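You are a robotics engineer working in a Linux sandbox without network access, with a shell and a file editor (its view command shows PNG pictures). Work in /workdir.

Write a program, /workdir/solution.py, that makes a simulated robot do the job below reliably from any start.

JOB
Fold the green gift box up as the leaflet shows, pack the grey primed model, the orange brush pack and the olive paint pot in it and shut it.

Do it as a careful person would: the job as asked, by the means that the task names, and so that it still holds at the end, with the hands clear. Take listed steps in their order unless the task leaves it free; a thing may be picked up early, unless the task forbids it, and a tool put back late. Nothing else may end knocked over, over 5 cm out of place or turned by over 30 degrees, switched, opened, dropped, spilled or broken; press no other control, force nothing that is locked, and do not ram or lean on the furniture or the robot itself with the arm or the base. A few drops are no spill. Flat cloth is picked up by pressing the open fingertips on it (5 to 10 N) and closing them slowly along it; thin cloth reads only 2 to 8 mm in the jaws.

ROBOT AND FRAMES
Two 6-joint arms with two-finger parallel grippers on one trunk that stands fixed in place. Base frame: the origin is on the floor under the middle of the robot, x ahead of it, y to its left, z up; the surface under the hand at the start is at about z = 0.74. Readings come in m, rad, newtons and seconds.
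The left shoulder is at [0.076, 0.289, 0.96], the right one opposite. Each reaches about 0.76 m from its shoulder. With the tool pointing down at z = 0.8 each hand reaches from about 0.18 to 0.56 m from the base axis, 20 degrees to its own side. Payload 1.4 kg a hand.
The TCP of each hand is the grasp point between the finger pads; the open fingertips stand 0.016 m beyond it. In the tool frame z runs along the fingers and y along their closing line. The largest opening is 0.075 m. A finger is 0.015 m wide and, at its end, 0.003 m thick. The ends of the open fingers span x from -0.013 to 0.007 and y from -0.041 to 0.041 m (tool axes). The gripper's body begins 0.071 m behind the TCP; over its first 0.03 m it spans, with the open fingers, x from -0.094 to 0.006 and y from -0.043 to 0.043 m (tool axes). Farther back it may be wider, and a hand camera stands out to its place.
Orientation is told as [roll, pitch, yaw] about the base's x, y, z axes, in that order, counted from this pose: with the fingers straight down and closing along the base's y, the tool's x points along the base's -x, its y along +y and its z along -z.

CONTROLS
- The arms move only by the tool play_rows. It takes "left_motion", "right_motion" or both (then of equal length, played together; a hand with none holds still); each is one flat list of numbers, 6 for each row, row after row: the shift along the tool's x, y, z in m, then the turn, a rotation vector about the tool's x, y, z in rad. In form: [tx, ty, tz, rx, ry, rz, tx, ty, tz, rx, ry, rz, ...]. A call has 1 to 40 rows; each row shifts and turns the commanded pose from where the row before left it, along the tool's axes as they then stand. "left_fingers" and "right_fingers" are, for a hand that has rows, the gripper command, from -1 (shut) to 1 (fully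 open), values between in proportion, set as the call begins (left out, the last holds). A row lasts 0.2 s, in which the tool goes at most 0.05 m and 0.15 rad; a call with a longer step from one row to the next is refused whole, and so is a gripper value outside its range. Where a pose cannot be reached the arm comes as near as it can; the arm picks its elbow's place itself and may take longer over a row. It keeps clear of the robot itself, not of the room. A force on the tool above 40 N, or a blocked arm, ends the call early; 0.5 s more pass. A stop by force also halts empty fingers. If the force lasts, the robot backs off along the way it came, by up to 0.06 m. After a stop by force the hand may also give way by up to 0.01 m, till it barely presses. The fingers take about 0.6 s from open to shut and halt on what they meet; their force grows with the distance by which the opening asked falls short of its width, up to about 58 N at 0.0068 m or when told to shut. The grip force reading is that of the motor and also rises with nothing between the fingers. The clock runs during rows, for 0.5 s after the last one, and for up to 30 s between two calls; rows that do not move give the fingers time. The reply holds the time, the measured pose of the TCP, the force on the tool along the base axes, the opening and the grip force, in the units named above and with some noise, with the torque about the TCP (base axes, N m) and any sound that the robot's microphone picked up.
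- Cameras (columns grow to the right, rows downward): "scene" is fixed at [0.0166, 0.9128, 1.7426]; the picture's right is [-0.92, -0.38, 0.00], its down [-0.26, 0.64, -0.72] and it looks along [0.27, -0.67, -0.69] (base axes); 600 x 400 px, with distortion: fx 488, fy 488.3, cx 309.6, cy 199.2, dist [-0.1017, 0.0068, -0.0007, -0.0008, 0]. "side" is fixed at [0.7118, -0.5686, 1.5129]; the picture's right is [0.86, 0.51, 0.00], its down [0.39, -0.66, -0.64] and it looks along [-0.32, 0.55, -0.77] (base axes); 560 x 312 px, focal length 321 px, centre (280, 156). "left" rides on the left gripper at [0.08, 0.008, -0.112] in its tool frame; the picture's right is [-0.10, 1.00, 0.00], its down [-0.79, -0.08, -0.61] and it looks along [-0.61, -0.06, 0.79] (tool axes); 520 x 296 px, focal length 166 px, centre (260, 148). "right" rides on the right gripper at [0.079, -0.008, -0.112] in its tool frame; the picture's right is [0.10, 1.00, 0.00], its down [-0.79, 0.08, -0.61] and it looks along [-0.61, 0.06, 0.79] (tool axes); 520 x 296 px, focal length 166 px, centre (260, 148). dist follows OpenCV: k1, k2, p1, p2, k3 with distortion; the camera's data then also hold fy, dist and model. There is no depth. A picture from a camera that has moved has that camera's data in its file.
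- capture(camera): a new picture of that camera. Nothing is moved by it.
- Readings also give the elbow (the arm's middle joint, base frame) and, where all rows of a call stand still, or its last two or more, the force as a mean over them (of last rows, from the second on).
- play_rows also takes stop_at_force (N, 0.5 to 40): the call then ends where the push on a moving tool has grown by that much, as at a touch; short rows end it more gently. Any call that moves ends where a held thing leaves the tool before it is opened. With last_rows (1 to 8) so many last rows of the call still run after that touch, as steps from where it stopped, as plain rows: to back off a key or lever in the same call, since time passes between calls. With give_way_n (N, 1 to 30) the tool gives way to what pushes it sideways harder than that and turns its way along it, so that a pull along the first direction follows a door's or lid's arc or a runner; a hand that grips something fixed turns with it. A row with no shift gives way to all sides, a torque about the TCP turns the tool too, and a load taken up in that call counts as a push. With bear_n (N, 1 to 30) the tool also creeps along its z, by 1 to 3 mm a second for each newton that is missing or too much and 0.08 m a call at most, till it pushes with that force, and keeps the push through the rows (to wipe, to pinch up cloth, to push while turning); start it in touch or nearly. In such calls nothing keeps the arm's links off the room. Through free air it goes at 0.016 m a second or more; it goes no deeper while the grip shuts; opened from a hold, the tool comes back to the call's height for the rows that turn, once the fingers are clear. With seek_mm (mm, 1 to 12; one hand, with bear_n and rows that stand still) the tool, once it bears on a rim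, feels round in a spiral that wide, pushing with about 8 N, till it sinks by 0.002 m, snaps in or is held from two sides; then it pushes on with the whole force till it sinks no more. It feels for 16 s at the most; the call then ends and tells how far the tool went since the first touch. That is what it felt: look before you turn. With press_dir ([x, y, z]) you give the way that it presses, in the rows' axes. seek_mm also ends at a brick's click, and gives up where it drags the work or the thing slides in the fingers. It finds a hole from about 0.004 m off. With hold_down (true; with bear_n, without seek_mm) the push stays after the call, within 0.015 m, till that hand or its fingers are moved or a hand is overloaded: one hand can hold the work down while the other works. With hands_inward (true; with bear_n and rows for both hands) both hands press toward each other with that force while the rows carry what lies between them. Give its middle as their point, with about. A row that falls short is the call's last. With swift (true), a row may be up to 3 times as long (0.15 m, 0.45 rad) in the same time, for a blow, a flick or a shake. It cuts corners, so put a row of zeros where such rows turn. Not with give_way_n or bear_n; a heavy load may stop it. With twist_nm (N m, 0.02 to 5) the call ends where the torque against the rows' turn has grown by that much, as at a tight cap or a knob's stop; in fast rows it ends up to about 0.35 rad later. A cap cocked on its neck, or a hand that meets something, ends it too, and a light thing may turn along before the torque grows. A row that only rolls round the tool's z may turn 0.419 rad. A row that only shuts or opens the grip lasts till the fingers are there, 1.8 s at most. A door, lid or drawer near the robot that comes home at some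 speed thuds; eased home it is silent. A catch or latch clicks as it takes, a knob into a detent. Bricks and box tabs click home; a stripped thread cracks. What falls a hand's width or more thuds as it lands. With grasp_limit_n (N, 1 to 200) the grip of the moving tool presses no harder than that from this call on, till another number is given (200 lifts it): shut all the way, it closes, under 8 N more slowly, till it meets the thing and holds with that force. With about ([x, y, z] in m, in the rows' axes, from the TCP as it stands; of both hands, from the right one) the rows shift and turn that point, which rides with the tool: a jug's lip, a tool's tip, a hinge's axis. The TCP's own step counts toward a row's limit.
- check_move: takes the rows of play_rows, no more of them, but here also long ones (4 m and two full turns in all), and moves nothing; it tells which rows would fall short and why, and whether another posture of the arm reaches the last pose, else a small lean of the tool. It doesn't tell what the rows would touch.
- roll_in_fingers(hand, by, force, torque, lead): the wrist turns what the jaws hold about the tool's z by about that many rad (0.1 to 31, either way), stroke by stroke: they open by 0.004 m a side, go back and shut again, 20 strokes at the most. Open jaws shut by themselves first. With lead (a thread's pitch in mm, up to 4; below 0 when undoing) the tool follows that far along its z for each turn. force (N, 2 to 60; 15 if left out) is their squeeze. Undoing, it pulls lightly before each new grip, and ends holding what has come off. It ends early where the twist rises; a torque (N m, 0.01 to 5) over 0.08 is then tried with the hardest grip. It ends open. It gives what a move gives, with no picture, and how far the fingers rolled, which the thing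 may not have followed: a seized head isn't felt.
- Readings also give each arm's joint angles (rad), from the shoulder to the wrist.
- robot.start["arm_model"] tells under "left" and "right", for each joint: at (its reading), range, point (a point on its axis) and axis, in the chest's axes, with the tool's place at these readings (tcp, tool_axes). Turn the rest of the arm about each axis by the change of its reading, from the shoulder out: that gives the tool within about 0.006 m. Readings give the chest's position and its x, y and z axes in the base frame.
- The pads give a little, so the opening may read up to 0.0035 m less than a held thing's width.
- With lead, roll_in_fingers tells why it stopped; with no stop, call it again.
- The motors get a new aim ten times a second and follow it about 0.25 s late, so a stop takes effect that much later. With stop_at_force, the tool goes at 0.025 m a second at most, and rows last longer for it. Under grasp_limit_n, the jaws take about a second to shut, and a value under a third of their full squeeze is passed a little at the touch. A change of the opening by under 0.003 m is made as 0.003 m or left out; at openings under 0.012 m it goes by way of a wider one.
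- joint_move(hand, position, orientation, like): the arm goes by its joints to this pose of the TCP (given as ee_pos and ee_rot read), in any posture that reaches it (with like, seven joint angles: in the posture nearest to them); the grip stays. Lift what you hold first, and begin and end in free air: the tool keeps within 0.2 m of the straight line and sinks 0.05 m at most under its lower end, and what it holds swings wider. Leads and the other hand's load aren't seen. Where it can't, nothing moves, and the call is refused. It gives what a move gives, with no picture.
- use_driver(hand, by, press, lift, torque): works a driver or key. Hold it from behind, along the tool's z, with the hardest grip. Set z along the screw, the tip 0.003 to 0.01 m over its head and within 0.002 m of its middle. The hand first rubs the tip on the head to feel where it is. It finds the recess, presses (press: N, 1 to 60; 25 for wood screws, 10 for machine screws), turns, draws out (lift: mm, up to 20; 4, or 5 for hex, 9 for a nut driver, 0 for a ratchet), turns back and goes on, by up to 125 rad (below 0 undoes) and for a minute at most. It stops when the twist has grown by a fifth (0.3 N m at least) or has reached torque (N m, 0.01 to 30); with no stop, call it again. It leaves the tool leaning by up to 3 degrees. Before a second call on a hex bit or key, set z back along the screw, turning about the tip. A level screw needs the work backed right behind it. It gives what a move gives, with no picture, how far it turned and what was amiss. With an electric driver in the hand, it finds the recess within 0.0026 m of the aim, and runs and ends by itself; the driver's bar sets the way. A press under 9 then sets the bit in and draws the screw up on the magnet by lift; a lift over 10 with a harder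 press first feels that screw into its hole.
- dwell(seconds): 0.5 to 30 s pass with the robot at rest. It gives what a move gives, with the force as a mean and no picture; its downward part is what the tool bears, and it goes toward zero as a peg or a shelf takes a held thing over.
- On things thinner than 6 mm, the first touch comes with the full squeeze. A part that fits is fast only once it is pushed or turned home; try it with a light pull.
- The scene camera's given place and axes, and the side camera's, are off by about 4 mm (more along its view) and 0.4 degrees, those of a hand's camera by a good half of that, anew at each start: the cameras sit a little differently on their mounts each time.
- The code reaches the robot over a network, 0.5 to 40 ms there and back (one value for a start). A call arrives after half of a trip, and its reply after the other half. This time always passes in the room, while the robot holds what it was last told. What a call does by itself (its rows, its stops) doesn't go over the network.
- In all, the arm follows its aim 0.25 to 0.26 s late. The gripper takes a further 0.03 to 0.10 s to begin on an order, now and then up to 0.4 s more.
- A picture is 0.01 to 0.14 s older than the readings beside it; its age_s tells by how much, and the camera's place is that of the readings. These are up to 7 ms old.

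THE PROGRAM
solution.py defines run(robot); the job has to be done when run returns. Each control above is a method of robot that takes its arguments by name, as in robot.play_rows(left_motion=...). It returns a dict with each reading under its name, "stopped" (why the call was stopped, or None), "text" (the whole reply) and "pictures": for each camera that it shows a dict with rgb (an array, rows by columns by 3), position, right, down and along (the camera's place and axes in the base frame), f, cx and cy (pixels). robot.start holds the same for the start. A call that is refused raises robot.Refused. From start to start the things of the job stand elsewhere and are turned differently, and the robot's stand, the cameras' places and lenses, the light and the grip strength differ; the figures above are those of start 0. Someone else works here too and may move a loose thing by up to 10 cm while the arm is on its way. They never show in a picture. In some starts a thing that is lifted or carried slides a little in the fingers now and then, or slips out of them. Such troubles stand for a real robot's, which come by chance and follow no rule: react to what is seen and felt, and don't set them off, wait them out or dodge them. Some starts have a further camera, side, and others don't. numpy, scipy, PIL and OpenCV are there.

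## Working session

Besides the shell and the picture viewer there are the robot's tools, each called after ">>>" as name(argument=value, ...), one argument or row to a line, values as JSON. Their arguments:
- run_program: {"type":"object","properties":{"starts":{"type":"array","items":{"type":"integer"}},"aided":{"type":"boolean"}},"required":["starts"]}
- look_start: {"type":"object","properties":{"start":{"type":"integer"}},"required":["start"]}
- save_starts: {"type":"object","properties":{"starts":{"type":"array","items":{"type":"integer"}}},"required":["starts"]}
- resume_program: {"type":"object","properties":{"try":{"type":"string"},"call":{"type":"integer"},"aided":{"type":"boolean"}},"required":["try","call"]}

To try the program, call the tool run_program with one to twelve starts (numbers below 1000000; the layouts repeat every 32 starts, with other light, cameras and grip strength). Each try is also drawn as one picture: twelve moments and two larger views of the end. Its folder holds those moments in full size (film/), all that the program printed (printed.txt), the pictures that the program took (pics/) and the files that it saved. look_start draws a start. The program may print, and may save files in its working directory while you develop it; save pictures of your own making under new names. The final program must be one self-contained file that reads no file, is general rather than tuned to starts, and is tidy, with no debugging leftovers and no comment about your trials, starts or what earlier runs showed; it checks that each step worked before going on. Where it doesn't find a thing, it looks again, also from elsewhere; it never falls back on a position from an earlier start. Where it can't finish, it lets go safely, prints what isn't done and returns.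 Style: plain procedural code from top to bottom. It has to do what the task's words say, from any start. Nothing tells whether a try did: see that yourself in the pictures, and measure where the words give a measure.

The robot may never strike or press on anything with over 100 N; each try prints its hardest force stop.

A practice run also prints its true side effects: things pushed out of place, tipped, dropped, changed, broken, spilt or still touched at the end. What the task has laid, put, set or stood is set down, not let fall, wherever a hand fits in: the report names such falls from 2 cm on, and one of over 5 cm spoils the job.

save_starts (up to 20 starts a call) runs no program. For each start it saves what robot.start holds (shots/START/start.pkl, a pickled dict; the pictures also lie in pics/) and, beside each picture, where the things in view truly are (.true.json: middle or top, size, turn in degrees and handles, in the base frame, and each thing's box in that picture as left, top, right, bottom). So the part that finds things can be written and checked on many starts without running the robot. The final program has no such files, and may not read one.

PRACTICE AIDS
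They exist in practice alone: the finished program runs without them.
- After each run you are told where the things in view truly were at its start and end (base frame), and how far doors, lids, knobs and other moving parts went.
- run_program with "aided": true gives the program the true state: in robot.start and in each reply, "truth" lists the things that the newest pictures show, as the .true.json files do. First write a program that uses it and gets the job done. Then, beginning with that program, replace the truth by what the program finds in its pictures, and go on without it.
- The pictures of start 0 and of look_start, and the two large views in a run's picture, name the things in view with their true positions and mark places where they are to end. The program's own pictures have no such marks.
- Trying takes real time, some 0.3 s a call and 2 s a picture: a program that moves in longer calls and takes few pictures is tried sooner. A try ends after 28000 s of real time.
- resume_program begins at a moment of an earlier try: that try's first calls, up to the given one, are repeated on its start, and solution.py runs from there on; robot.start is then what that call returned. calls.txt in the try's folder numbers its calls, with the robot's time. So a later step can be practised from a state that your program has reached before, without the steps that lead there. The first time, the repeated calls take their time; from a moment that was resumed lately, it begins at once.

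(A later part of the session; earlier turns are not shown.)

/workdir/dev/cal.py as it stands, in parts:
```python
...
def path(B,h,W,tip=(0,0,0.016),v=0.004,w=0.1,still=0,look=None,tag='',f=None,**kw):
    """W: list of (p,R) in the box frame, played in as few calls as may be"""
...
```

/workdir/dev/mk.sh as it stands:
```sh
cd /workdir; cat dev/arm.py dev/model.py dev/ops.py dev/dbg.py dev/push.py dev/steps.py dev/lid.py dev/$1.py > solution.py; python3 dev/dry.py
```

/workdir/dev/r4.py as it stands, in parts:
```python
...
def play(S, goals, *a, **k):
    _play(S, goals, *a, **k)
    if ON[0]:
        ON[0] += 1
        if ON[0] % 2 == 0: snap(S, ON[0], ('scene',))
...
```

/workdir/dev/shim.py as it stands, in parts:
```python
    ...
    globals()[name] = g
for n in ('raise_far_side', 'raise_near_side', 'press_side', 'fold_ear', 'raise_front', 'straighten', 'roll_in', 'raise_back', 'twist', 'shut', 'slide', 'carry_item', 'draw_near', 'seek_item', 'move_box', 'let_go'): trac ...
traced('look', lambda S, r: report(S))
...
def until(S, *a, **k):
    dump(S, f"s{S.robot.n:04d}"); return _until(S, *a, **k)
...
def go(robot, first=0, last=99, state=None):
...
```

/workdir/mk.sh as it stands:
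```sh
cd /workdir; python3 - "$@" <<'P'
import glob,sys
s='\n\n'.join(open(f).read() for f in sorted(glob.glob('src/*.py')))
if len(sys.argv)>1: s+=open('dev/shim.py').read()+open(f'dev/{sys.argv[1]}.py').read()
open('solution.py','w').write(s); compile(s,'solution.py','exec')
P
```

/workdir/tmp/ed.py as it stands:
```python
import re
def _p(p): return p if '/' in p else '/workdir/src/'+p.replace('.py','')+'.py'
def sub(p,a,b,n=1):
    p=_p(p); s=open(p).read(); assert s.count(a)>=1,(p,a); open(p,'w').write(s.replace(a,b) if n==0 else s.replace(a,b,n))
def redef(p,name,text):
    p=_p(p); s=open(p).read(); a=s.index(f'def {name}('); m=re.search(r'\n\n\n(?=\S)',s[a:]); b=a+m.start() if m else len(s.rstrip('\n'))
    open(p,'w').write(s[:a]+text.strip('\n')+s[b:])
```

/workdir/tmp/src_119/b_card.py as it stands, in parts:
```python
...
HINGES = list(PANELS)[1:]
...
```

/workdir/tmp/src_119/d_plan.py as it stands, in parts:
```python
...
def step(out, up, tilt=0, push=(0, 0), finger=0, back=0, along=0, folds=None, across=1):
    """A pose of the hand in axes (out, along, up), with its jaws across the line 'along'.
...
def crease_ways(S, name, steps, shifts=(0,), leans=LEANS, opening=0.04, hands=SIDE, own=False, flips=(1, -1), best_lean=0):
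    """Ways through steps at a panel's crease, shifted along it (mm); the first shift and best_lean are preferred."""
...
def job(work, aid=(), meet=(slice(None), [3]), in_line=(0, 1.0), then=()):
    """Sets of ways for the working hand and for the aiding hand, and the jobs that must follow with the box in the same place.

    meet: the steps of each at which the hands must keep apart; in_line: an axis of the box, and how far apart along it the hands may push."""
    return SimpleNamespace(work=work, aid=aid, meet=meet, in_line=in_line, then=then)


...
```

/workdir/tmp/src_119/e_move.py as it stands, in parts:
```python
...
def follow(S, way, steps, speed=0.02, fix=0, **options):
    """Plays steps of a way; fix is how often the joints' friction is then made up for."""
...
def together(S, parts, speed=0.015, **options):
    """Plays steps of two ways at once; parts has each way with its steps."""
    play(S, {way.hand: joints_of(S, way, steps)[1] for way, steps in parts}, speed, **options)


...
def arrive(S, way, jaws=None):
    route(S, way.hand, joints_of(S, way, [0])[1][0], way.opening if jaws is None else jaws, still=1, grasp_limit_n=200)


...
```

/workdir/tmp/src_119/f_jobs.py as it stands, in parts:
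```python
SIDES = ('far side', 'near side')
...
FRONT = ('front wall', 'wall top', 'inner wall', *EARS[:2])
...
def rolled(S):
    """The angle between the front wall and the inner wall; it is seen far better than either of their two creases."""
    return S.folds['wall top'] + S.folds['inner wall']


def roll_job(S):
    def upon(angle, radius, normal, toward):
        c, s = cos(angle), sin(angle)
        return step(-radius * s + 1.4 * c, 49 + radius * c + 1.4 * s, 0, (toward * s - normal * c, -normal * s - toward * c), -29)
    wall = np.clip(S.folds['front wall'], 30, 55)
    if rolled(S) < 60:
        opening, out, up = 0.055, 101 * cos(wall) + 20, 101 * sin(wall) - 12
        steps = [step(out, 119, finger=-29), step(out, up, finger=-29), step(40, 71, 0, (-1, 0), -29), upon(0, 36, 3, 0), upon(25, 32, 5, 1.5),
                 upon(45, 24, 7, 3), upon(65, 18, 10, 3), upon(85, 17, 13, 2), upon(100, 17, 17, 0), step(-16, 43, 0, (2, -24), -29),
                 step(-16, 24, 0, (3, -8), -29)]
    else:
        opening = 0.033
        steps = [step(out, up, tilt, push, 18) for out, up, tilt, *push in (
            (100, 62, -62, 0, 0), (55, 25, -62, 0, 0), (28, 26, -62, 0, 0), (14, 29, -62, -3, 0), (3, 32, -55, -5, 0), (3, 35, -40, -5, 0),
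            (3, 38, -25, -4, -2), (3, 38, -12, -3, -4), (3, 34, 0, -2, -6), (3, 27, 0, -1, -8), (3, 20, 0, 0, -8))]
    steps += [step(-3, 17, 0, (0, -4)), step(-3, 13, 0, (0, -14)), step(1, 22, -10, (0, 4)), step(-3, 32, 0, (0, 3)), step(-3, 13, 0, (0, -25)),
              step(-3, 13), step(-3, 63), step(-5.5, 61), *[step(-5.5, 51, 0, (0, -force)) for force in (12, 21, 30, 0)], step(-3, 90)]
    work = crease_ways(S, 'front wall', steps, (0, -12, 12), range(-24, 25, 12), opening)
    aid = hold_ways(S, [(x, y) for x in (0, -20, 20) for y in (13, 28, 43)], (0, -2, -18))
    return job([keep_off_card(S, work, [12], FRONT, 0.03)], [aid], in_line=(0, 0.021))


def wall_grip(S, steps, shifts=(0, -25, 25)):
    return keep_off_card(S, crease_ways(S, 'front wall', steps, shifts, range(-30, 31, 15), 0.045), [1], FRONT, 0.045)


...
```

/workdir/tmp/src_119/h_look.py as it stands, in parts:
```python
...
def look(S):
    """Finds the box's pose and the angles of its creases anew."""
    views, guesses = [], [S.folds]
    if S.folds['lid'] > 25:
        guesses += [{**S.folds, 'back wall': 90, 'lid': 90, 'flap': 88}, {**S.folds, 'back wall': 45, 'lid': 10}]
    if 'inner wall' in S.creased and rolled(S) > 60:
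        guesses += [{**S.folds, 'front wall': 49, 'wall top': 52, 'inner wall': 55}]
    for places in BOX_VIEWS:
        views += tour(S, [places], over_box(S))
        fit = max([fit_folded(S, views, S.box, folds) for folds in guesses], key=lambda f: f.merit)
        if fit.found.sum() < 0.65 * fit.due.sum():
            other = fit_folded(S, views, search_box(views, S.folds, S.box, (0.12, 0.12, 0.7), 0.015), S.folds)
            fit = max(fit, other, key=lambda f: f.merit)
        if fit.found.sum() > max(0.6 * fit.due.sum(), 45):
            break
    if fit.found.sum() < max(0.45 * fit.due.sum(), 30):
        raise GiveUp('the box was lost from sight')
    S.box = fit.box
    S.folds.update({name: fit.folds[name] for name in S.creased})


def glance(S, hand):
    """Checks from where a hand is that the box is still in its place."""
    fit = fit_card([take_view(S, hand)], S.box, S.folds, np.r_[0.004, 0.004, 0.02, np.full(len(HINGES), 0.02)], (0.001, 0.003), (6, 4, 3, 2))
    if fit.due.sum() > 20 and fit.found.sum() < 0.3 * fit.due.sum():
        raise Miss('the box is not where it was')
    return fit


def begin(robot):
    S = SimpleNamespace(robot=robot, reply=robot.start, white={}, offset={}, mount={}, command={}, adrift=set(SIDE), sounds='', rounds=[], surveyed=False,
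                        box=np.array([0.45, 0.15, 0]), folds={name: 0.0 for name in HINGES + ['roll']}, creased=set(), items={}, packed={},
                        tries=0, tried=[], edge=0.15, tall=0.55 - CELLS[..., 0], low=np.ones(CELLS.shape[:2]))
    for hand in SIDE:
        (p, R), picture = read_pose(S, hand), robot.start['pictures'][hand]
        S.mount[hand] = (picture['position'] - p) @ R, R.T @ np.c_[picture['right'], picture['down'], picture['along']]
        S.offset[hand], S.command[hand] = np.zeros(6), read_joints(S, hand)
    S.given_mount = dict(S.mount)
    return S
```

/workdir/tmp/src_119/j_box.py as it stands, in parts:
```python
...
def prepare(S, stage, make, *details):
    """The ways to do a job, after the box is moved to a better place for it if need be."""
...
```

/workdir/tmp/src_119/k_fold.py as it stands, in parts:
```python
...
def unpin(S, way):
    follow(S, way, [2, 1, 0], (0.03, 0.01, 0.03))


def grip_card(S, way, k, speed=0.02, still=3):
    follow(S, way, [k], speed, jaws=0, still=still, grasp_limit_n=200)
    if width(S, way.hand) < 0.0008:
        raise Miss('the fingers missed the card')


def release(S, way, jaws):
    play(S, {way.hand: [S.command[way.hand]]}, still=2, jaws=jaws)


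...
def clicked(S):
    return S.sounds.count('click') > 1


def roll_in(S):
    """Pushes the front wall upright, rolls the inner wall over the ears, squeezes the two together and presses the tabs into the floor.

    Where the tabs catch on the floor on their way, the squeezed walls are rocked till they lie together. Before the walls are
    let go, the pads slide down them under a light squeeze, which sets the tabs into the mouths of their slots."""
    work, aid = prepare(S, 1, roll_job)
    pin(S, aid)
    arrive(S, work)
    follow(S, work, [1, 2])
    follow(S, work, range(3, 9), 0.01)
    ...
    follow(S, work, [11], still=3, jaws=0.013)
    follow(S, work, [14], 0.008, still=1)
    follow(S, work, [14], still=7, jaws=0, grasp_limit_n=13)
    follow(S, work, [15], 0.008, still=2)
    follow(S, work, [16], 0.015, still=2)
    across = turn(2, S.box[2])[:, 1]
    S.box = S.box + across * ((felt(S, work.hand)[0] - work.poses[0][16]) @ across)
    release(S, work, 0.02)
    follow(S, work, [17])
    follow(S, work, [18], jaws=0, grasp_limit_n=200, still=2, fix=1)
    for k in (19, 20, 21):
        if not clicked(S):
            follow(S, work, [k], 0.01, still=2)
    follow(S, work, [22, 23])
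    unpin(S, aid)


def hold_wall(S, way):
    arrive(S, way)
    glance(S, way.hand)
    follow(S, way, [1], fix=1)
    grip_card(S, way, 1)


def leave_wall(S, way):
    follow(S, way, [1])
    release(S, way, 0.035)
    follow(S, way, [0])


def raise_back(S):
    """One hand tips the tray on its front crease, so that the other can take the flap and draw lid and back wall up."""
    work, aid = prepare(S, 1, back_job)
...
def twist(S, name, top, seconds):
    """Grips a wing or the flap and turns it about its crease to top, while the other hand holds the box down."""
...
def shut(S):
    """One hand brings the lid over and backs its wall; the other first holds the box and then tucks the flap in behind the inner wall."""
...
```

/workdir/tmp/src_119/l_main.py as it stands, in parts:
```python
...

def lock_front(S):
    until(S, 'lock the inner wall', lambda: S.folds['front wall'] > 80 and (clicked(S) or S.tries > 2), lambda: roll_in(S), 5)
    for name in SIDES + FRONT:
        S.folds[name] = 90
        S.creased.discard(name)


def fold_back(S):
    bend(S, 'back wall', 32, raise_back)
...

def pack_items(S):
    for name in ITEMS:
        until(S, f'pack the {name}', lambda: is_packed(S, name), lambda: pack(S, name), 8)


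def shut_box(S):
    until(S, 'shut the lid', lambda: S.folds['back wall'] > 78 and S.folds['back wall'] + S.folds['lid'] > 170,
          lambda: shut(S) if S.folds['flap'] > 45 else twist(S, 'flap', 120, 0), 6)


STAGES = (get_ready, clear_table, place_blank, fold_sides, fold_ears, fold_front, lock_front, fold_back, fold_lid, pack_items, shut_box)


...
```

```bash
cd /workdir; for s in 29 22 23 24 25 26 27 28 30 31 1 3; do echo "== $s"; awk '/## 6/{f=1} /## 9/{f=0} f' runs/119_start$s/log.txt | grep -E 'look|roll_in|click|move_box|!!' | sed -e 's/NS=[^ ]* //; s/FS=[^ ]* //; s/NB=[^ ]* //; s/FB=[^ ]* //' | cut -c1-170 | head -8; done; cat src/i_items.py
```

```text
== 29
758s roll_in
  >> play_rows 802.3 heard: click, click
817s   look box 0.394 0.040 -3 off [2.6 5.7 1.3] NF=90 FF=90 FW=90 WT=89(79) IW=90(100)
888s   look box 0.395 0.039 -2 off [2.8 6.  1.5] BW=40(-0) LID=-1 FL=1
888s move_box [0.42  0.04  0.297]
906s   look box 0.423 0.041 17 off [3.7 5.9 1.5] BW=38 LID=-0 FL=-1
938s   look box 0.422 0.040 18 off [3.6 6.5 1. ] WT=90(76) BW=37 LID=-1 FWi=53 FL=-1
989s   look box 0.426 0.039 18 off [3.7 6.7 1.5] WT=90(74) IW=90(104) BW=19 LID=4(7) FWi=90 FL=-0
== 22
801s roll_in
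  >> play_rows 868.6 heard: click, click
890s   look box 0.398 0.035 -5 off [ 2.  -9.6 -1.3] NF=89 FF=90 FW=91 WT=55(80) IW=56(99)
961s   look box 0.400 0.036 -6 off [  2.8 -10.2  -1.5] BW=39 LID=-1 FL=-0
961s move_box [0.42  0.04  0.297]
978s   look box 0.423 0.042 17 off [  4.9 -10.7  -1.9] BW=37 LID=-1 FL=-1
1008s   look box 0.418 0.043 20 off [  4.3 -10.6  -1.8] BW=39 LID=-0 FWi=52 FL=-4(-1)
1060s   look box 0.420 0.046 20 off [  3.5 -11.5  -1.4] BW=32 LID=1 FWi=89 FL=-4(-1)
== 23
748s roll_in
  >> play_rows 790.8 heard: click, click
813s   look box 0.396 0.041 -2 off [-6.5 -3.4 -0.8] NF=90 FF=90 FW=90 WT=89(85) IW=90(94)
884s   look box 0.399 0.042 -2 off [-5.2 -3.2 -0.7] BW=39(84) LID=-0 FL=-1
884s move_box [0.42  0.04  0.297]
900s   look box 0.422 0.041 17 off [-5.2 -3.9 -0.8] BW=38 LID=-0 FL=-1
930s   look box 0.421 0.041 18 off [-5.4 -4.1 -0.4] BW=37 LID=0 FWi=52 FL=-2
981s   look box 0.424 0.041 17 off [-4.9 -3.3  0.1] BW=24 LID=3 FWi=89 FL=-1
== 24
705s roll_in
759s !! Miss stopped in row 2 (left hand): the force on the tool passed its limit at 40 N (the readings are from after the stop); the commanded pose is now the measured o
781s   look box 0.395 0.027 -6 off [-3.7 -3.3 -0. ] NF=90 FF=90 FW=90 WT=89(77) IW=90(102)
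781s roll_in
781s move_box [ 0.37   0.02  -0.207]
827s   look box 0.374 0.018 -12 off [-1.9 -2.6 -0.1] NF=90 FF=90 FW=90 WT=88(77) IW=90(102)
  >> play_rows 892.0 heard: click, click
905s !! Miss stopped in row 1 (right hand): the force on the tool passed its limit at 40 N (the readings are from after the stop); the commanded pose is now the measured 
== 25
835s roll_in
835s move_box [0.429 0.    0.153]
874s   look box 0.434 0.001 9 off [-10.3  -2.5   0.2] NF=88 FF=86 FW=50 WT=4 IW=8
  >> play_rows 936.6 heard: click, click
952s   look box 0.431 -0.012 8 off [-10.5  -1.9   0.4] NF=90 FF=90 FW=90 WT=89(79) IW=90(100)
1020s   look box 0.431 -0.012 9 off [-10.3  -2.9  -0. ] BW=38 LID=-0 FL=-0
1020s move_box [0.429 0.04  0.297]
1037s   look box 0.431 0.039 17 off [-9.8 -2.7 -0.2] BW=37 LID=0 FL=-1
== 26
925s roll_in
  >> play_rows 970.0 heard: click, click
986s   look box 0.398 0.041 -5 off [-5.  -3.6 -0.8] NF=90 FF=90 FW=90 WT=89(80) IW=90(99)
1058s   look box 0.400 0.044 -4 off [-4.  -3.4 -0.3] BW=40 LID=-1 FL=1
1058s move_box [0.42  0.04  0.297]
1076s   look box 0.420 0.041 17 off [-3.9 -4.5 -0.6] BW=39 LID=-0 FL=-0
1107s   look box 0.420 0.040 18 off [-3.2 -4.  -0.2] BW=36 LID=1 FWi=52 FL=-4(-0)
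1159s   look box 0.424 0.038 18 off [-2.6 -4.  -0.3] BW=25 LID=5 FWi=91 FL=-3(-0)
== 27
821s roll_in
  >> play_rows 865.7 heard: click, click
881s   look box 0.391 0.038 -5 off [-3.4  5.7  1.2] NF=87 FF=90 FW=92 WT=54(84) IW=56(96)
954s   look box 0.391 0.037 -4 off [-3.1  5.   1.6] BW=40 LID=-2 FL=1
954s move_box [0.42  0.04  0.297]
972s   look box 0.421 0.043 18 off [-2.4  6.8  1.6] BW=39 LID=-1 FL=-1
1002s   look box 0.420 0.043 18 off [-2.5  6.   1.4] BW=38 LID=-2 FWi=52 FL=-2
1060s   look box 0.422 0.043 19 off [-2.3  6.1  1.6] BW=30 LID=-2 FWi=92 FL=-5(-1)
== 28
805s roll_in
  >> play_rows 843.5 heard: click, click
864s   look box 0.388 0.045 -2 off [0.  7.9 1.7] NF=90 FF=90 FW=90 WT=89(82) IW=90(98)
935s   look box 0.388 0.048 -2 off [1.  7.2 2. ] BW=40(-0) LID=-0 FL=-0
935s move_box [0.42  0.04  0.297]
952s   look box 0.421 0.045 17 off [2.  8.9 2.1] BW=39 LID=-1 FL=-1
982s   look box 0.419 0.049 17 off [1.7 8.6 2.5] BW=37 LID=0 FWi=51 FL=-4(-1)
1033s   look box 0.421 0.052 17 off [2.1 8.7 2.2] BW=31 LID=-2 FWi=90 FL=-3
== 30
844s roll_in
  >> play_rows 888.4 heard: click, click
904s   look box 0.398 0.036 -5 off [ 3.7  0.2 -0.1] NF=90 FF=90 FW=90 WT=89(80) IW=90(99)
974s   look box 0.399 0.037 -5 off [ 3.5 -0.6  0.4] BW=40 LID=-0 FL=-0
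974s move_box [0.42  0.04  0.297]
991s   look box 0.421 0.043 17 off [5.4 0.2 0.5] BW=38 LID=-0 FL=-1
1022s   look box 0.420 0.043 18 off [ 4.7 -0.7 -0.1] BW=36 LID=1 FWi=51 FL=-4(-0)
1072s   look box 0.422 0.045 18 off [4.7 0.3 0.6] BW=30 LID=2 FWi=91 FL=-6(-0)
== 31
838s roll_in
  >> play_rows 883.0 heard: click, click
898s   look box 0.395 0.047 -1 off [-15.5   3.5   0.9] NF=90 FF=90 FW=91 WT=89(82) IW=90(97)
970s   look box 0.398 0.049 -1 off [-14.9   3.7   1. ] BW=39 LID=-1 FL=-0
970s move_box [0.42  0.04  0.297]
986s   look box 0.421 0.043 17 off [-14.6   3.8   1.2] BW=38 LID=-1 FL=-1
1017s   look box 0.419 0.046 18 off [-14.6   3.6   0.7] BW=36 LID=-1 FWi=53 FL=-1
1069s   look box 0.422 0.050 18 off [-13.8   4.7   0.6] BW=30 LID=-4 FWi=90 FL=-1
== 1
817s roll_in
  >> play_rows 860.6 heard: click, click
876s   look box 0.392 0.043 -2 off [ 2.4 -4.6 -0.8] NF=90 FF=90 FW=90 WT=89(79) IW=90(100)
945s   look box 0.395 0.047 -1 off [ 2.8 -5.5 -0.5] BW=39 LID=-0 FL=0
945s move_box [0.42  0.04  0.297]
962s   look box 0.421 0.044 17 off [ 3.6 -5.3 -0.8] BW=38 LID=-0 FL=-2
992s   look box 0.419 0.046 18 off [ 3.4 -6.2 -0.5] BW=38 LID=-1 FWi=52 FL=-3
1043s   look box 0.421 0.050 18 off [ 4.6 -5.5 -0.3] BW=32 LID=0 FWi=89 FL=-4(-1)
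== 3
844s roll_in
  >> play_rows 889.1 heard: click, click
905s   look box 0.446 0.036 -11 off [0.1 9.7 1.8] NF=90 FF=90 FW=90 WT=89(79) IW=90(100)
976s   look box 0.448 0.040 -11 off [0.1 9.1 2. ] BW=41 LID=-1 FL=1
976s move_box [0.445 0.04  0.297]
993s   look box 0.446 0.044 17 off [0.2 8.5 1.9] BW=40 LID=-1 FL=-0
1023s   look box 0.446 0.046 17 off [-0.1  9.7  1.3] BW=38 LID=-2 FWi=54 FL=1
1080s   look box 0.448 0.051 17 off [0.3 9.9 2.1] WT=90(75) BW=32 LID=-1 FWi=90 FL=-2
# ---------------------------------------------------------------- handling the items

GENTLE = 10
ASIDE = -0.215


def item_ways(S, name):
    """Ways to take an item across its width, with the jaws opened generously or just enough. Steps: near, at, lifted, over the box's rim."""
    (long, wide, _), pose, sets = ITEMS[name].size, S.items[name], []
    lines, tilts = (range(0, 180, 15), [0]) if long == wide else ([0], (0, -9, 9, -16, 16))
    line, flip, lean, tilt = grid(np.radians(lines), (1, -1), np.radians(range(-45, 46, 9)), tilts)
    axes, height = turn(2, pose[2] + np.pi / 2 + line), 0.006 + 0.007 * np.abs(np.sin(lean)) + wide / 2 * np.abs(sin(tilt))
    origin = lying(pose)[1] + axes[..., 1] * 0.008 * np.tan(lean)[:, None] + UP * height[:, None]
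    for spare in (0.022, 0.012):
        ways = make_ways(S, SIDE, [(origin, axes)] * 4, [step(0, 25, back=40), step(0, 0), step(0, 25), step(0, 64)], flip, lean,
                         0.5 * np.abs(lean) + np.abs(tilt) / 40 + 0.3 * (spare < 0.02), wide + spare, tilt)
        ways.box = pose
        sets.append(keep_off_card(S, ways, [0, 1], opening=ways.opening))
    return sets


def transfer(S, name, goals):
    """The score, the way and the goal that best take an item from where it lies to one of the goals, each given with its cost."""
    things = item_spheres(S, name) + [b - [0, 0, 0, 0.002] for b in packed_spheres(S)]
    things, best, top = [b - [0, 0, 0, 0.004] for b in things], (0, None, None), -9
    for ways in item_ways(S, name):
        grips = options(S, [ways], ways.box, things)[:60]
        chosen = [way.index for way in grips]
        for goal, cost in goals if grips else ():
            there = SimpleNamespace(hands={way.hand for way in grips}, box=goal, poses=moved([a[chosen] for a in ways.poses], ways.box, goal), states=ways.states,
                                    opening=ITEMS[name].size[1] + 0.008, room=np.ones(len(grips)), cost=np.zeros(len(grips)))
            for end in options(S, [keep_off_card(S, there, [1], opening=there.opening, margin=-0.002)], goal, things):
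                way, score = grips[end.index], min(end.score, grips[end.index].score)
                if end.hand == way.hand and score - way.cost - cost > top:
                    best, top = (score, way, goal), score - way.cost - cost
    return best


def places_aside(S, name):
    """Free places on the table to the right of where the box is folded, each with its cost."""
    poses = np.stack(grid(np.arange(S.edge + 0.04, 0.6, 0.02), np.arange(-0.46, 0, 0.02), np.radians(range(-180, 180, 30))), 1)
    own = shape_of(name, (0, 0, 0))
    b = np.dstack([carried(own[:, :3] - TABLE * UP, poses), np.tile(own[:, 3], (len(poses), 1))])
    card = spheres(card_points(S.box, S.folds), 0)
    room = np.min([gap(b, np.concatenate([card, *item_spheres(S, name)])), wall_gap(S, b), (b[..., 0] - b[..., 3]).min(1) - S.edge + 0.01], 0)
    cost = 8 * np.maximum(0.04 - room, 0) + 5 * np.maximum((b[..., 1] + b[..., 3]).max(1) - ASIDE + 0.01, 0) + 0.3 * length(poses[:, :2] - S.items[name][:2])
    cost += 0.05 * np.abs(wrap(poses[:, 2] - S.items[name][2])) + 2 * np.maximum(length(poses[:, :2] - shoulder('right')[:2]) - 0.44, 0)
    order = np.argsort(np.where(room > 0.012, cost, 9))
    return [(poses[k], cost[k]) for k in np.r_[order[:8], order[8:400:25]] if room[k] > 0.012]


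def places_in_box(S, name):
    """The model goes along the back wall, the brush pack along the front wall, and the pot beside the pack."""
    if name == 'model':
        spots = [(-s * BARREL / 2, y, 90 - 90 * s, 0.033 - y) for y in (0.031, 0.026) for s in (1, -1)]
    elif name == 'brush pack':
        spots = [(-0.021 * s, -0.028, yaw, 0) for s in (1, -1) for yaw in (0, 180)]
    else:
        spots = [(-0.055 * np.sign(S.packed['brush pack'][0]), -0.026, yaw, 0) for yaw in range(0, 360, 20)]
    return [(from_box(S, (x, y, np.radians(yaw))), 30 * cost) for x, y, yaw, cost in spots]


def sight_item(S, hand, name, span):
    """Finds an item from close by, near where it was thought to be; gives how far off it was (m, with its turn)."""
    old, (pose, quality) = S.items[name], find_item(S, [take_view(S, hand)], name, S.items[name], (span, span))
    if quality < np.interp(length(pose[:2] - old[:2]), (0.008, 0.03), (0.32, 0.5)):
        del S.items[name]
        raise Miss(f'the {name} is not where it was')
    if name != 'model':
        pose[2] = old[2] + (name == 'brush pack') * wrap(2 * (pose[2] - old[2])) / 2
    S.items[name] = pose
    return length(pose[:2] - old[:2]) + 0.05 * abs(wrap(pose[2] - old[2]))


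def draw_near(S, name):
    """Draws an item that is too far off to be taken toward the robot, under a light press of the fingers on its top."""
    pose, (long, wide, high), sets = S.items[name], ITEMS[name].size, []
    for hand in SIDE:
        shift, swing, flip, tilt = grid(np.array([0, -0.5, 0.5]) * (long - wide), np.radians([0, -15, 15]), (1, -1), (30, 40, 50, 58, 66))
        axes = turn(2, np.arctan2(*(pose[:2] - shoulder(hand)[:2])[::-1]) + swing)
        spots = carried(np.c_[shift, 0 * shift, 0 * shift + high], pose)
        steps = [step(4, 45), step(4, 14), step(4, -6, push=(0, -2.5)), step(-75, -6, push=(-2, -2.5)), step(-75, 45)]
        sets.append(make_ways(S, [hand], [(spots, axes)] * 5, steps, flip, 0 * swing, tilt / 150 + 6 * np.abs(shift) + np.abs(swing) / 3, 0.0, tilt))
    for way in options(S, sets, S.box, item_spheres(S, name))[:1]:
        S.tried.append((way.hand, way.index))
        make_room(S, way)
        toward = way.poses[0][4] - way.poses[0][0]
        view_from(S, way.hand, lying(pose)[1] + 2 * toward + 0.2 * UP, pose, np.degrees(np.arctan2(-toward[1], -toward[0])))
        if sight_item(S, way.hand, name, 0.11) < 0.012:
            arrive(S, way)
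            follow(S, way, [1], 0.012, fix=1)
            follow(S, way, [2], 0.006, still=2)
            follow(S, way, [3, 4], 0.008)
            S.items[name] = pose + 0.85 * toward
            view_from(S, way.hand, lying(pose)[1] + 2.5 * toward + 0.2 * UP, S.items[name], np.degrees(np.arctan2(-toward[1], -toward[0])))
            sight_item(S, way.hand, name, 0.08)
        return
    raise GiveUp(f'the {name} is out of reach')


def set_down(S, name, way, load, boxed):
    """Carries a held item to the place way.at, lowers it till it stands, and lets go."""
    hand = way.hand
    route(S, hand, joints_of(S, way, [2 + boxed])[1][0], load=load)
    follow(S, way, [2 + boxed], fix=2)
    if width(S, hand) < 0.012:
        raise Miss(f'the {name} slipped out')
    if boxed:
        glance(S, hand)
    rest = joints_of(S, way, [2 + boxed, 2, 1])[1]
    play(S, {hand: S.command[hand] + rest[1:] - rest[0]}, (0.012, 0.006), still=1)
    play(S, {hand: [S.command[hand]]}, still=3, jaws=width(S, hand) + 0.01)
    S.items[name] = way.at
    play(S, {hand: S.command[hand] + rest[1::-1] - rest[2]}, 0.012)
    follow(S, way, [3], 0.015)


def carry_item(S, name, way, goal, boxed):
    """Takes an item and sets it down at goal, or back in its place if the way there is barred."""
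    hand, way.at = way.hand, S.items[name]
    make_room(S, way)
    arrive(S, way)
    if sight_item(S, hand, name, 0.11) > 0.02:
        return
    way.at = S.items[name]
    follow(S, way, [0], 0.012, fix=1)
    if sight_item(S, hand, name, 0.02) > 0.01:
        return
    way.at = origin = S.items.pop(name)
    follow(S, way, [1], 0.012, fix=1)
    play(S, {hand: [S.command[hand]]}, still=6, jaws=0, grasp_limit_n=GENTLE)
    if not 0.014 < width(S, hand) < ITEMS[name].size[1] + 0.008:
        raise Miss(f'the {name} is not between the fingers')
    (p, R), body = forward(hand, joints_of(S, way, [1])[0][0] + S.offset[hand]), shape_of(name, origin)
    load = np.c_[(body[:, :3] - p) @ R, body[:, 3]]
    follow(S, way, [2], 0.012)
    way.at = goal
    try:
        set_down(S, name, way, load, boxed)
    except Miss:
        if name in S.items or width(S, hand) < 0.012:
            raise
        settle(S)
        way.at = origin
        set_down(S, name, way, load, False)
    sight_item(S, hand, name, 0.02)


def in_the_way(S, name):
    if name not in S.items:
        seek_item(S, name)
    b = shape_of(name, S.items[name])
    return (b[:, 1] + b[:, 3]).max() > ASIDE + 0.02


def set_aside(S, names):
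    """Sets the first of these items that can be taken down out of the way."""
    plans = [(*transfer(S, name, places_aside(S, name)), name) for name in names]
    score, way, goal, name = max(plans, key=lambda plan: min(plan[0], 0.4))
    if score > 0.2:
        carry_item(S, name, way, goal, False)
    else:
        draw_near(S, max(names, key=lambda name: S.items[name][0]))


def is_packed(S, name):
    if name not in S.items and name not in S.packed:
        seek_item(S, name)
    if name in S.items:
        local = np.r_[(S.items[name] - S.box)[:2] @ turn(2, S.box[2])[:2, :2], S.items[name][2] - S.box[2]]
        body = shape_of(name, local)
        if (np.abs(body[:, :2]) + 0.85 * body[:, 3:] < [0.083, 0.064]).all():
            S.packed[name] = local
            del S.items[name]
    return name in S.packed


def pack(S, name):
    score, way, goal = transfer(S, name, places_in_box(S, name))
    if score > 0.1:
        carry_item(S, name, way, goal, True)
    else:
        set_aside(S, [name])
```

```bash
cd /workdir; grep -n "def fit_folded" -A22 src/*.py | cut -d- -f2- | cut -c1-200; for s in 29 23 26 28 30; do grep -B3 -A3 click runs/119_start$s/readings.txt | cut -c1-150 | awk '{print $1,$2,$4,$5,$6,$7,$8,$9,$10,$11,$12,$13,$14,$15,$16,$17,$18,$19,$20,$21,$22,$23,$24,$25}' ; echo; done | head -40
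```

```text
src/c_eyes.py:179:def fit_folded(S, views, box, folds):
180-    """Fits the card from a guess, trying other angles for each crease that has been bent."""
181-    spread = np.r_[0.02, 0.02, 0.1, np.radians([8 if name in S.creased else 0.7 for name in HINGES])]
182-    fit = max([fit_card(views, box, folds, spread, (0.0015, 0.004), reaches) for reaches in ((14, 10, 7, 5, 3, 2), (5, 4, 3, 2))], key=lambda f: f.merit)
183-    for k, name in enumerate(HINGES):
184-        if name in S.creased and fit.found[k + 1] <= 0.8 * fit.due[k + 1]:
185-            among, angles = np.flatnonzero(CARRIES[RIM.panel, k]), np.arange(-50, 125, 4.0)
186-            scores = [np.dot([1.4, -0.4], np.sum(agreement(fit.views, fit.box, {**fit.folds, name: angle}, 2.5, among), 1)) for angle in angles]
187-            if abs(angles[np.argmax(scores)] - fit.folds[name]) > 4 and max(scores) > 3:
188-                other = fit_card(views, fit.box, {**fit.folds, name: angles[np.argmax(scores)]}, spread, (0.0015, 0.004), (5, 4, 3, 2))
189-                fit = other if other.merit > fit.merit + 3 else fit
190-    return fit
191-
192-
193-def sight_blank(S, view, box):
194-    """Where a camera stands against the flat blank, and how sure that is; None if too little of the blank is in view."""
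195-    box = search_box([view], S.folds, box, (0.05, 0.05, 0.15), 0.0125)
196-    fit = fit_card([view], box, S.folds, np.full(3 + len(HINGES), 1e-5), (0.03, 0.1), (14, 10, 7, 5, 3, 2, 2))
197-    if fit.found.sum() < max(30, 0.6 * fit.due.sum()):
198-        return None
199-    (M, origin), both = lying(box), np.kron(np.eye(2), turn(2, box[2]))
200-    doubt = both.T @ np.linalg.inv(fit.information)[-6:, -6:] @ both + np.diag(np.repeat([0.0008, 0.003], 3) ** 2)
201-    return SimpleNamespace(hand=view.hand, joints=view.joints, position=(fit.views[0].position - origin) @ M, axes=M.T @ fit.views[0].axes,
350 794.5 l [389. 82. 758.] F[-0. 1. 19.] w0.0 r [399. -40. 766.] F[ 1. 1. -1.] w12.7     
351 796.2 l [389. 82. 758.] F[-1. 2. 18.] w0.0 r [398. -38. 796.] F[1. 0. 0.] w12.7      
352 798.6 l [389. 82. 758.] F[ 0. 2. 19.] w0.0 r [398. -39. 797.] F[0. 0. 1.] w8.7     
353 802.3 l [389. 82. 758.] F[-0. 2. 18.] w0.0 r [395. -43. 786.] F[-1. -2. 30.] w9.0 click, click    
354 804.4 l [389. 82. 758.] F[-0. 3. 19.] w0.0 r [398. -39. 794.] F[-1. -1. 7.] w9.0      
355 805.8 l [389. 82. 758.] F[-1. 1. 18.] w0.0 r [403. -36. 785.] F[-3. -1. 2.] w20.0      
356 806.9 l [389. 82. 758.] F[ 0. 2. 18.] w0.0 r [399. -42. 821.] F[ 2. 2. -2.] w20.0    
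--                       
726 1494.9 l [355. 144. 958.] F[ 1. -1. 0.] w0.0 r [430. -77. 819.] F[-1. 0. 1.] w49.8     
727 1498.0 l [355. 144. 958.] F[ 2. -1. -0.] w0.0 r [424. -80. 805.] F[ 1. -1. 20.] w49.5    
728 1501.0 l [411. 98. 966.] F[-1. -1. 0.] w0.0 r [424. -80. 805.] F[ 2. -2. 19.] w49.5     
729 1506.5 l [425. 25. 853.] F[ 0. -0. 2.] w0.0 r [424. -80. 805.] F[ 1. -1. 19.] w49.5 click, click  
730 1508.1 l [424. 48. 839.] F[ 2. -2. 5.] w71.5 r [424. -80. 805.] F[ 1. -1. 19.] w49.5    
731 1512.0 l [424. 49. 838.] F[ 1. -2. 5.] w71.5 r [ 436. -120. 905.] F[-0. -0. -1.] w49.8    
732 1512.9 l [424. 47. 836.] F[ 5. -0. 6.] w71.5 r [ 436. -120. 905.] F[ 0. 0. -0.] w49.8   

348 783.1 l [376. 90. 758.] F[-1. 2. 19.] w0.0 r [401. -30. 760.] F[ 2. 6. -0.] w55.8     
349 787.6 l [377. 87. 758.] F[-0. 1. 19.] w0.0 r [399. -22. 763.] F[-2. -2. -0.] w9.0      
350 789.1 l [377. 87. 758.] F[ 1. 2. 19.] w0.0 r [397. -22. 765.] F[-1. -2. 1.] w13.0     
351 790.8 l [377. 87. 758.] F[ 0. 2. 19.] w0.0 r [391. -22. 797.] F[-6. -5. -1.] w13.0 click, click   
352 793.1 l [377. 87. 758.] F[-1. 2. 18.] w0.0 r [391. -22. 798.] F[-1. -2. -0.] w9.0      
353 797.1 l [377. 87. 758.] F[-1. 2. 20.] w0.0 r [392. -22. 789.] F[-1. -2. 30.] w9.0      
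354 799.2 l [377. 87. 758.] F[-0. 1. 19.] w0.0 r [392. -21. 795.] F[4. 2. 6.] w9.0      

433 962.1 l [401. 99. 758.] F[-1. 1. 20.] w0.0 r [405. -21. 773.] F[1. 0. 1.] w12.8      
434 963.9 l [401. 99. 758.] F[ 0. 2. 20.] w0.0 r [404. -20. 801.] F[-3. -3. -1.] w12.8     
435 966.2 l [401. 99. 758.] F[-0. 2. 20.] w0.0 r [405. -22. 801.] F[2. 1. 0.] w8.6      
436 970.0 l [401. 99. 758.] F[-0. 2. 19.] w0.0 r [403. -23. 787.] F[-0. -1. 29.] w9.4 click, click    
437 972.1 l [401. 99. 758.] F[-1. 1. 19.] w0.0 r [405. -21. 794.] F[-5. -4. 5.] w9.0      
438 974.3 l [401. 99. 758.] F[-1. 2. 19.] w0.0 r [405. -22. 795.] F[-0. 0. -0.] w20.0      
439 975.5 l [401. 99. 758.] F[-0. 2. 19.] w0.0 r [404. -24. 824.] F[ 0. 0. -1.] w20.0     

382 835.8 l [386. 82. 757.] F[-0. 0. 18.] w0.0 r [391. -50. 761.] F[ 0. 5. -1.] w55.9     
383 840.3 l [386. 81. 757.] F[-1. 2. 20.] w0.0 r [390. -41. 766.] F[-6. -4. 0.] w8.9      
384 841.8 l [386. 81. 757.] F[-0. 3. 20.] w0.0 r [389. -40. 766.] F[-0. -1. -0.] w12.7      
385 843.5 l [386. 81. 757.] F[-1. 1. 20.] w0.0 r [389. -39. 796.] F[ 1. 0. -1.] w13.0 click, click   
386 845.9 l [386. 81. 757.] F[-0. 2. 19.] w0.0 r [389. -39. 797.] F[ 2. 1. -0.] w9.1     
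387 849.6 l [386. 81. 757.] F[-1. 2. 20.] w0.0 r [388. -42. 778.] F[ 0. -0. 28.] w9.6     
388 851.7 l [386. 81. 757.] F[-1. 1. 20.] w0.0 r [389. -39. 781.] F[-2. -3. 3.] w9.1      
```

```bash
cd /workdir; cat > tmp/e1.py <<'E'
import sys; sys.path.insert(0,'tmp')
from ed import *
sub('f_jobs','''step(-3, 13, 0, (0, -25)),
              step(-3, 13), step(-3, 63), step(-5.5, 61), *[step(-5.5, 51, 0, (0, -force)) for force in (12, 21, 30, 0)], step(-3, 90)]''','''step(-3, 13, 0, (0, -22)),
              step(-3, 13), step(-3, 75)]''')
sub('f_jobs','''def wall_grip(''','''def tabs_job(S):
    steps = [step(-4, up, 0, (0, -force), across=0) for up, force in ((85, 0), (61, 0), (51, 14), (51, 27), (51, 0))]
    return job([crease_ways(S, 'front wall', steps, (0, -15, 15), [0], 0.0)])


def wall_grip(''')
sub('k_fold','''def grip_card(S, way, k, speed=0.02, still=3):
    follow(S, way, [k], speed, jaws=0, still=still, grasp_limit_n=200)''','''def grip_card(S, way, k, speed=0.02, still=3, squeeze=200):
    follow(S, way, [k], speed, jaws=0, still=still, grasp_limit_n=squeeze)''')
sub('k_fold','''    """Pushes the front wall upright, rolls the inner wall over the ears, squeezes the two together and presses the tabs into the floor.''',
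'''    """Pushes the front wall upright, rolls the inner wall over the ears and squeezes the two together.''')
sub('k_fold','''    follow(S, work, [17])
    follow(S, work, [18], jaws=0, grasp_limit_n=200, still=2, fix=1)
    for k in (19, 20, 21):
        if not clicked(S):
            follow(S, work, [k], 0.01, still=2)
    follow(S, work, [22, 23])
    unpin(S, aid)


def hold_wall(S, way):
    arrive(S, way)
    glance(S, way.hand)
    follow(S, way, [1], fix=1)
    grip_card(S, way, 1)
''','''    follow(S, work, [17])
    unpin(S, aid)


def lock(S):
    """Presses the tabs home from the top of the wall; the inner wall is rolled in first if it is up, or if pressing alone has been in vain."""
    if S.folds['front wall'] < 80 or S.pressed:
        S.pressed = False
        roll_in(S)
    way, = prepare(S, 1, tabs_job)
    arrive(S, way)
    follow(S, way, [1], fix=1)
    follow(S, way, [2, 3], 0.008, still=2)
    follow(S, way, [4, 0])
    S.pressed = True


def hold_wall(S, way):
    """The grip is light, since a hard one works the tabs up out of their slots."""
    arrive(S, way)
    glance(S, way.hand)
    follow(S, way, [1], fix=1)
    grip_card(S, way, 1, still=7, squeeze=24)
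''')
sub('j_box','''            arrive(S, way)
            follow(S, way, [1], fix=1)
            grip_card(S, way, 1)
            follow(S, way, range(2, 6), 0.012, fix=1)
            play(S, {way.hand: [S.command[way.hand]]}, still=2, jaws=0.035)
''','''            hold_wall(S, way)
            follow(S, way, range(2, 6), 0.012, fix=1)
            release(S, way, 0.035)
''')
sub('h_look',"""    if 'inner wall' in S.creased and rolled(S) > 60:""","""    if rolled(S) > 60:""")
sub('h_look',"sounds='', rounds=[], surveyed=False,","sounds='', rounds=[],\n                        surveyed=False, pressed=False,")
redef('l_main','lock_front','''
def lock_front(S):
    S.pressed = False
    until(S, 'lock the inner wall', lambda: S.pressed and S.folds['front wall'] > 80 and (clicked(S) or S.tries > 3), lambda: lock(S), 6)
    for name in SIDES + FRONT:
        S.folds[name] = 90
    S.creased -= {*SIDES, *FRONT[1:]}
''')
sub('l_main','''def pack_items(S):
''','''def pack_items(S):
    lock_front(S)
''')
redef('l_main','shut_box','''
def shut_box(S):
    def is_shut():
        front, back, lid, flap = [S.folds[name] for name in ('front wall', 'back wall', 'lid', 'flap')]
        return front > 80 and back > 78 and back + lid > 175 and flap > 70
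    until(S, 'shut the lid', is_shut, lambda: shut(S) if S.folds['flap'] > 45 else twist(S, 'flap', 120, 0), 6)
''')
sub('/workdir/dev/shim.py',"'roll_in', ","'roll_in', 'lock', ")
E
python3 tmp/e1.py; grep -n "S = SimpleNamespace" -A4 src/h_look.py; for s in 22 23 24 25 26 27 28 30 31 1 3; do tail -n 3 runs/119_start$s/log.txt | grep look | cut -c1-200; done
```

```text
101:    S = SimpleNamespace(robot=robot, reply=robot.start, white={}, offset={}, mount={}, command={}, adrift=set(SIDE), sounds='', rounds=[],
102-                        surveyed=False, pressed=False,
103-                        box=np.array([0.45, 0.15, 0]), folds={name: 0.0 for name in HINGES + ['roll']}, creased=set(), items={}, packed={},
104-                        tries=0, tried=[], edge=0.15, tall=0.55 - CELLS[..., 0], low=np.ones(CELLS.shape[:2]))
105-    for hand in SIDE:
1432s   look box 0.419 0.040 17 off [  3.7 -12.2  -1.6] NB=85(90) FB=86(89) BW=88 LID=92(95) NW=90 FWi=90 FL=88(85)
1403s   look box 0.422 0.036 18 off [-5.  -5.  -0.2] NB=86(90) FB=86(89) BW=87 LID=93 NW=90 FWi=91 FL=88(84)
1511s   look box 0.417 0.039 19 off [-0.4 -3.4 -0.4] NB=86(90) FB=86(90) BW=89 LID=91(94) NW=90 FWi=92 FL=88
1493s   look box 0.428 0.021 18 off [-9.3 -3.6 -0.3] NB=94(89) FB=86(89) BW=87 LID=93 NW=91 FWi=90 FL=88(84)
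1541s   look box 0.423 0.035 18 off [-3.5 -5.1 -0. ] NB=94(90) FB=86(89) WT=90(75) BW=88 LID=93 NW=90 FWi=91 FL=88(85)
1437s   look box 0.420 0.040 18 off [-2.3  5.7  1.7] NB=87(90) FB=86(89) BW=88 LID=93 NW=90 FWi=91 FL=88(85)
1408s   look box 0.416 0.044 17 off [1.9 7.3 1.4] NB=86(90) FB=85(89) BW=88 LID=92 NW=90 FWi=91 FL=88(85)
1458s   look box 0.415 0.044 18 off [4.9 0.5 0.9] NB=86(90) FB=86(89) WT=90(76) BW=88 LID=93 NW=90 FWi=91 FL=88(85)
1447s   look box 0.417 0.042 18 off [-14.4   2.8   0.6] NB=86(90) FB=86(89) BW=89 LID=92(95) NW=89 FWi=92 FL=88(85)
1415s   look box 0.417 0.041 17 off [ 3.5 -6.2 -0.7] NB=86(90) FB=86(89) BW=88 LID=92 NW=90 FWi=90 FL=88(85)
1429s   look box 0.442 0.019 18 off [1.4 8.  1.6] NB=86(90) FB=86(90) WT=90(74) IW=90(105) BW=89 LID=91 NW=90 FWi=91 FL=88
```

```bash
cd /workdir; python3 - <<'E'
import sys; sys.path.insert(0,'tmp')
from ed import *
sub('h_look','''sounds='', rounds=[],
                        surveyed=False, pressed=False,
                        box=np.array([0.45, 0.15, 0]), folds={name: 0.0 for name in HINGES + ['roll']}, creased=set(), items={}, packed={},
                        tries=0, tried=[], edge=0.15,''','''sounds='', rounds=[],
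                        box=np.array([0.45, 0.15, 0]), folds={name: 0.0 for name in HINGES + ['roll']}, creased=set(), items={}, packed={},
                        surveyed=False, pressed=False, tries=0, tried=[], edge=0.15,''')
E
cat > dev/r4.py <<'E'
_report = report
def report(S):
    T = S.robot.truth
    return _report(S) + ' WT=%s' % round(T.get('wall top', {}).get('now', -1))
def run(robot): go(robot, 6, 7)
E
./mk.sh r4; grep '## 6' runs/111_start16/log.txt
```

```text
980s ## 6 lock_front call 449 real 1050
```

>>> resume_program(
  try="111_start16",
  call=449,
  aided=true,
)

```text
start 16: the program ran to its end; ended at 1141 s after 61 calls; force stops 0; side effects: none; picture: runs/121_start16/film.png
truly, at the start (base frame, m): green gift box middle [0.415, 0.201, 0.741], turned 1.0 degrees; grey primed model middle [0.441, -0.044, 0.757], turned 165.0 degrees; green gift box inside top [0.415, 0.202, 0.743], turned 1.0 degrees; orange brush pack middle [0.454, -0.16, 0.75], turned -162.0 degrees; olive paint pot middle [0.298, -0.052, 0.756], turned 106.0 degrees; blue box lid middle [0.386, -0.495, 0.757], turned -90.0 degrees; green gift box left front ear middle [0.301, 0.096, 0.741], turned to -0.0 degrees (shut 90.0, open 0.0); green gift box left side middle [0.299, 0.198, 0.741], turned to 0.0 degrees (shut 90.0, open 0.0); green gift box front wall middle [0.417, 0.099, 0.741], turned to -0.0 degrees (shut 90.0, open 0.0); green gift box wall top middle [0.417, 0.072, 0.741], turned to -0.0 degrees (shut 90.0, open 0.0); green gift box inner wall middle [0.418, 0.044, 0.741], turned to -0.0 degrees (shut 90.0, open 0.0); green gift box left back ear middle [0.297, 0.299, 0.741], turned to 0.0 degrees (shut 90.0, open 0.0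); green gift box back wall middle [0.413, 0.302, 0.741], turned to -0.0 degrees (shut 90.0, open 0.0); green gift box right front ear middle [0.533, 0.101, 0.741], turned to -0.0 degrees (shut 90.0, open 0.0); green gift box left lid wing middle [0.305, 0.399, 0.741], turned to 0.0 degrees (shut 90.0, open 0.0); green gift box right side middle [0.531, 0.203, 0.741], turned to 0.0 degrees (shut 90.0, open 0.0)
truly, at the end (base frame, m): green gift box middle [0.397, 0.04, 0.741], turned -5.0 degrees; grey primed model middle [0.441, -0.278, 0.757], turned 150.0 degrees; green gift box inside top [0.398, 0.042, 0.743], turned -5.0 degrees; orange brush pack middle [0.335, -0.252, 0.75], turned -149.0 degrees; olive paint pot middle [0.258, -0.331, 0.756], turned 105.0 degrees; green gift box lid flap middle [0.42, 0.279, 0.876], turned to -0.6 degrees (shut 90.0, open 0.0); green gift box left lid wing middle [0.309, 0.217, 0.825], turned to 19.4 degrees (shut 90.0, open 0.0); blue box lid middle [0.386, -0.495, 0.757], turned -90.0 degrees; green gift box lid middle [0.413, 0.209, 0.818], turned to 0.0 degrees (shut 90.0, open 0.0); green gift box right lid wing middle [0.519, 0.202, 0.82], turned to 0.1 degrees (shut 90.0, open 0.0); green gift box left back ear middle [0.341, 0.119, 0.765], turned to 89.4 degrees (shut 90.0, open 0.0); green gift box back wall middle [0.406, 0.135, 0.757], turned to 39.5 degrees (shut 90.0, open 0.0); green gift box right back ear middle [0.468, 0.108, 0.766], turned to 88.5 degrees (shut 90.0, open 0.0); green gift box left side middle [0.307, 0.049, 0.766], turned to 91.3 degrees (shut 90.0, open 0.0)
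truly, parts that move: green gift box left front ear turns from 90 (shut) to 0 (open) degrees: -0 at the start, -0 to 90 on the way, 89.6 at the end; green gift box left side turns from 90 (shut) to 0 (open) degrees: 0 at the start, 0 to 91.3 on the way, 91.3 at the end; green gift box front wall turns from 90 (shut) to 0 (open) degrees: -0 at the start, -0 to 90.5 on the way, 89.4 at the end; green gift box wall top turns from 90 (shut) to 0 (open) degrees: -0 at the start, -0 to 96 on the way, 92.7 at the end; green gift box inner wall turns from 90 (shut) to 0 (open) degrees: -0 at the start, -0 to 109.9 on the way, 86.5 at the end; green gift box left back ear turns from 90 (shut) to 0 (open) degrees: 0 at the start, 0 to 89.4 on the way, 89.4 at the end; green gift box back wall turns from 90 (shut) to 0 (open) degrees: -0 at the start, -0 to 85.2 on the way, 39.5 at the end; green gift box right front ear turns from 90 (shut) to 0 (open) degrees: -0 at the start, -0 to 90 on the way, 89.6 at the end
done fold_back 61 box 0.399 0.033 -6 off [ 1.9 -6.8 -1.2] NB=89 FB=89 FW=91 BW=40 LID=-0 NW=0(19) FL=-1 WT=93
```

```bash
cd /workdir; cat runs/121_start16/log.txt | cut -c1-190; sed -n '18,30p' runs/121_start16/readings.txt | cut -c1-130; grep -A8 '## 7' runs/111_start16/log.txt | cut -c1-190
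```

```text
980s ## 6 lock_front call 0 real 0
980s lock
980s roll_in
984s   prepare r6:0.80 l230:0.80
988s   glance 120/145 [ 0.3 -2.7 -0. ]
  >> play_rows 1025.3 heard: click, click
1039s   prepare l2:0.80
1059s   look box 0.394 0.032 -6 off [ 0.8 -7.1 -1.2] NS=92 FS=90 NF=87 FF=90 NB=89 FB=88 FW=92(89) WT=49(93) IW=50(86) NW=0(19) WT=93
1059s ## 7 fold_back call 32 real 78
1059s raise_back
1064s   prepare l0:0.80 r7:0.80
1068s   glance 145/176 [ 4.1 -1.3  0.1]
1132s   look box 0.399 0.033 -6 off [ 1.9 -6.8 -1.2] NB=89 FB=89 FW=91 BW=40 LID=-0 NW=0(19) FL=-1 WT=93
1132s let_go
19 1032.0 play_rows l [373.  90. 757.] F[ 0.  2. 18.] w0.0 r [381. -27. 781.] F[1. 1. 1.] w20.1 
20 1033.3 play_rows l [373.  90. 757.] F[-0.  2. 18.] w0.0 r [378. -32. 836.] F[ 7.  4. -1.] w20.1 
21 1035.1 play_rows l [374.  85. 813.] F[ 1.  1. -2.] w0.0 r [378. -32. 836.] F[ 2.  2. -1.] w20.1 
22 1038.7 play_rows l [374.  85. 813.] F[-0.  1. -1.] w0.0 r [ 271. -421. 1001.] F[ 1. -1.  0.] w20.1 
23 1043.3 play_rows l [373. -26. 843.] F[-6.  6. -0.] w0.0 r [ 271. -421. 1001.] F[0. 0. 1.] w20.1 
24 1044.3 play_rows l [373. -28. 822.] F[-2.  4.  1.] w0.0 r [ 271. -421. 1001.] F[ 1. -1.  1.] w20.1 
25 1045.0 play_rows l [373. -28. 821.] F[-0.  0.  0.] w0.0 r [ 271. -421. 1001.] F[-0. -0.  0.] w20.1 
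26 1048.8 play_rows l [369. -25. 806.] F[-2.  0. 28.] w0.0 r [ 270. -421. 1001.] F[ 0. -0.  0.] w20.1 
27 1050.7 play_rows l [371. -26. 837.] F[-2.  2. -1.] w0.0 r [ 270. -421. 1000.] F[ 1. -0.  0.] w20.1 
28 1053.8 play_rows l [329. 235. 955.] F[0. 0. 0.] w0.0 r [ 270. -421. 1000.] F[ 0. -0.  1.] w20.1 
30 1057.0 play_rows l [329. 235. 955.] F[ 2.  0. -0.] w0.0 r [326. -26. 962.] F[-3. -2. -1.] w20.1 
31 1058.6 play_rows l [329. 235. 955.] F[2. 0. 1.] w0.0 r [326. -26. 962.] F[1. 1. 1.] w0.0 
33 1063.8 play_rows l [328. 235. 955.] F[1. 0. 0.] w0.0 r [ 270. -423. 1000.] F[ 1. -0.  1.] w0.0 
```

```bash
cd /workdir; python3 - <<'E'
import sys; sys.path.insert(0,'tmp')
from ed import *
sub('/workdir/dev/shim.py',"""    return s
def traced""","""    return s + ' wt%d' % round(T.get('wall top', {}).get('now', -1))
def traced""")
E
./mk.sh r1; rm -rf tmp/src_122; cp -r src tmp/src_122; df -h /workdir | tail -1
```

```text
/dev/vda        252G  7.1G   75G   9% /
```

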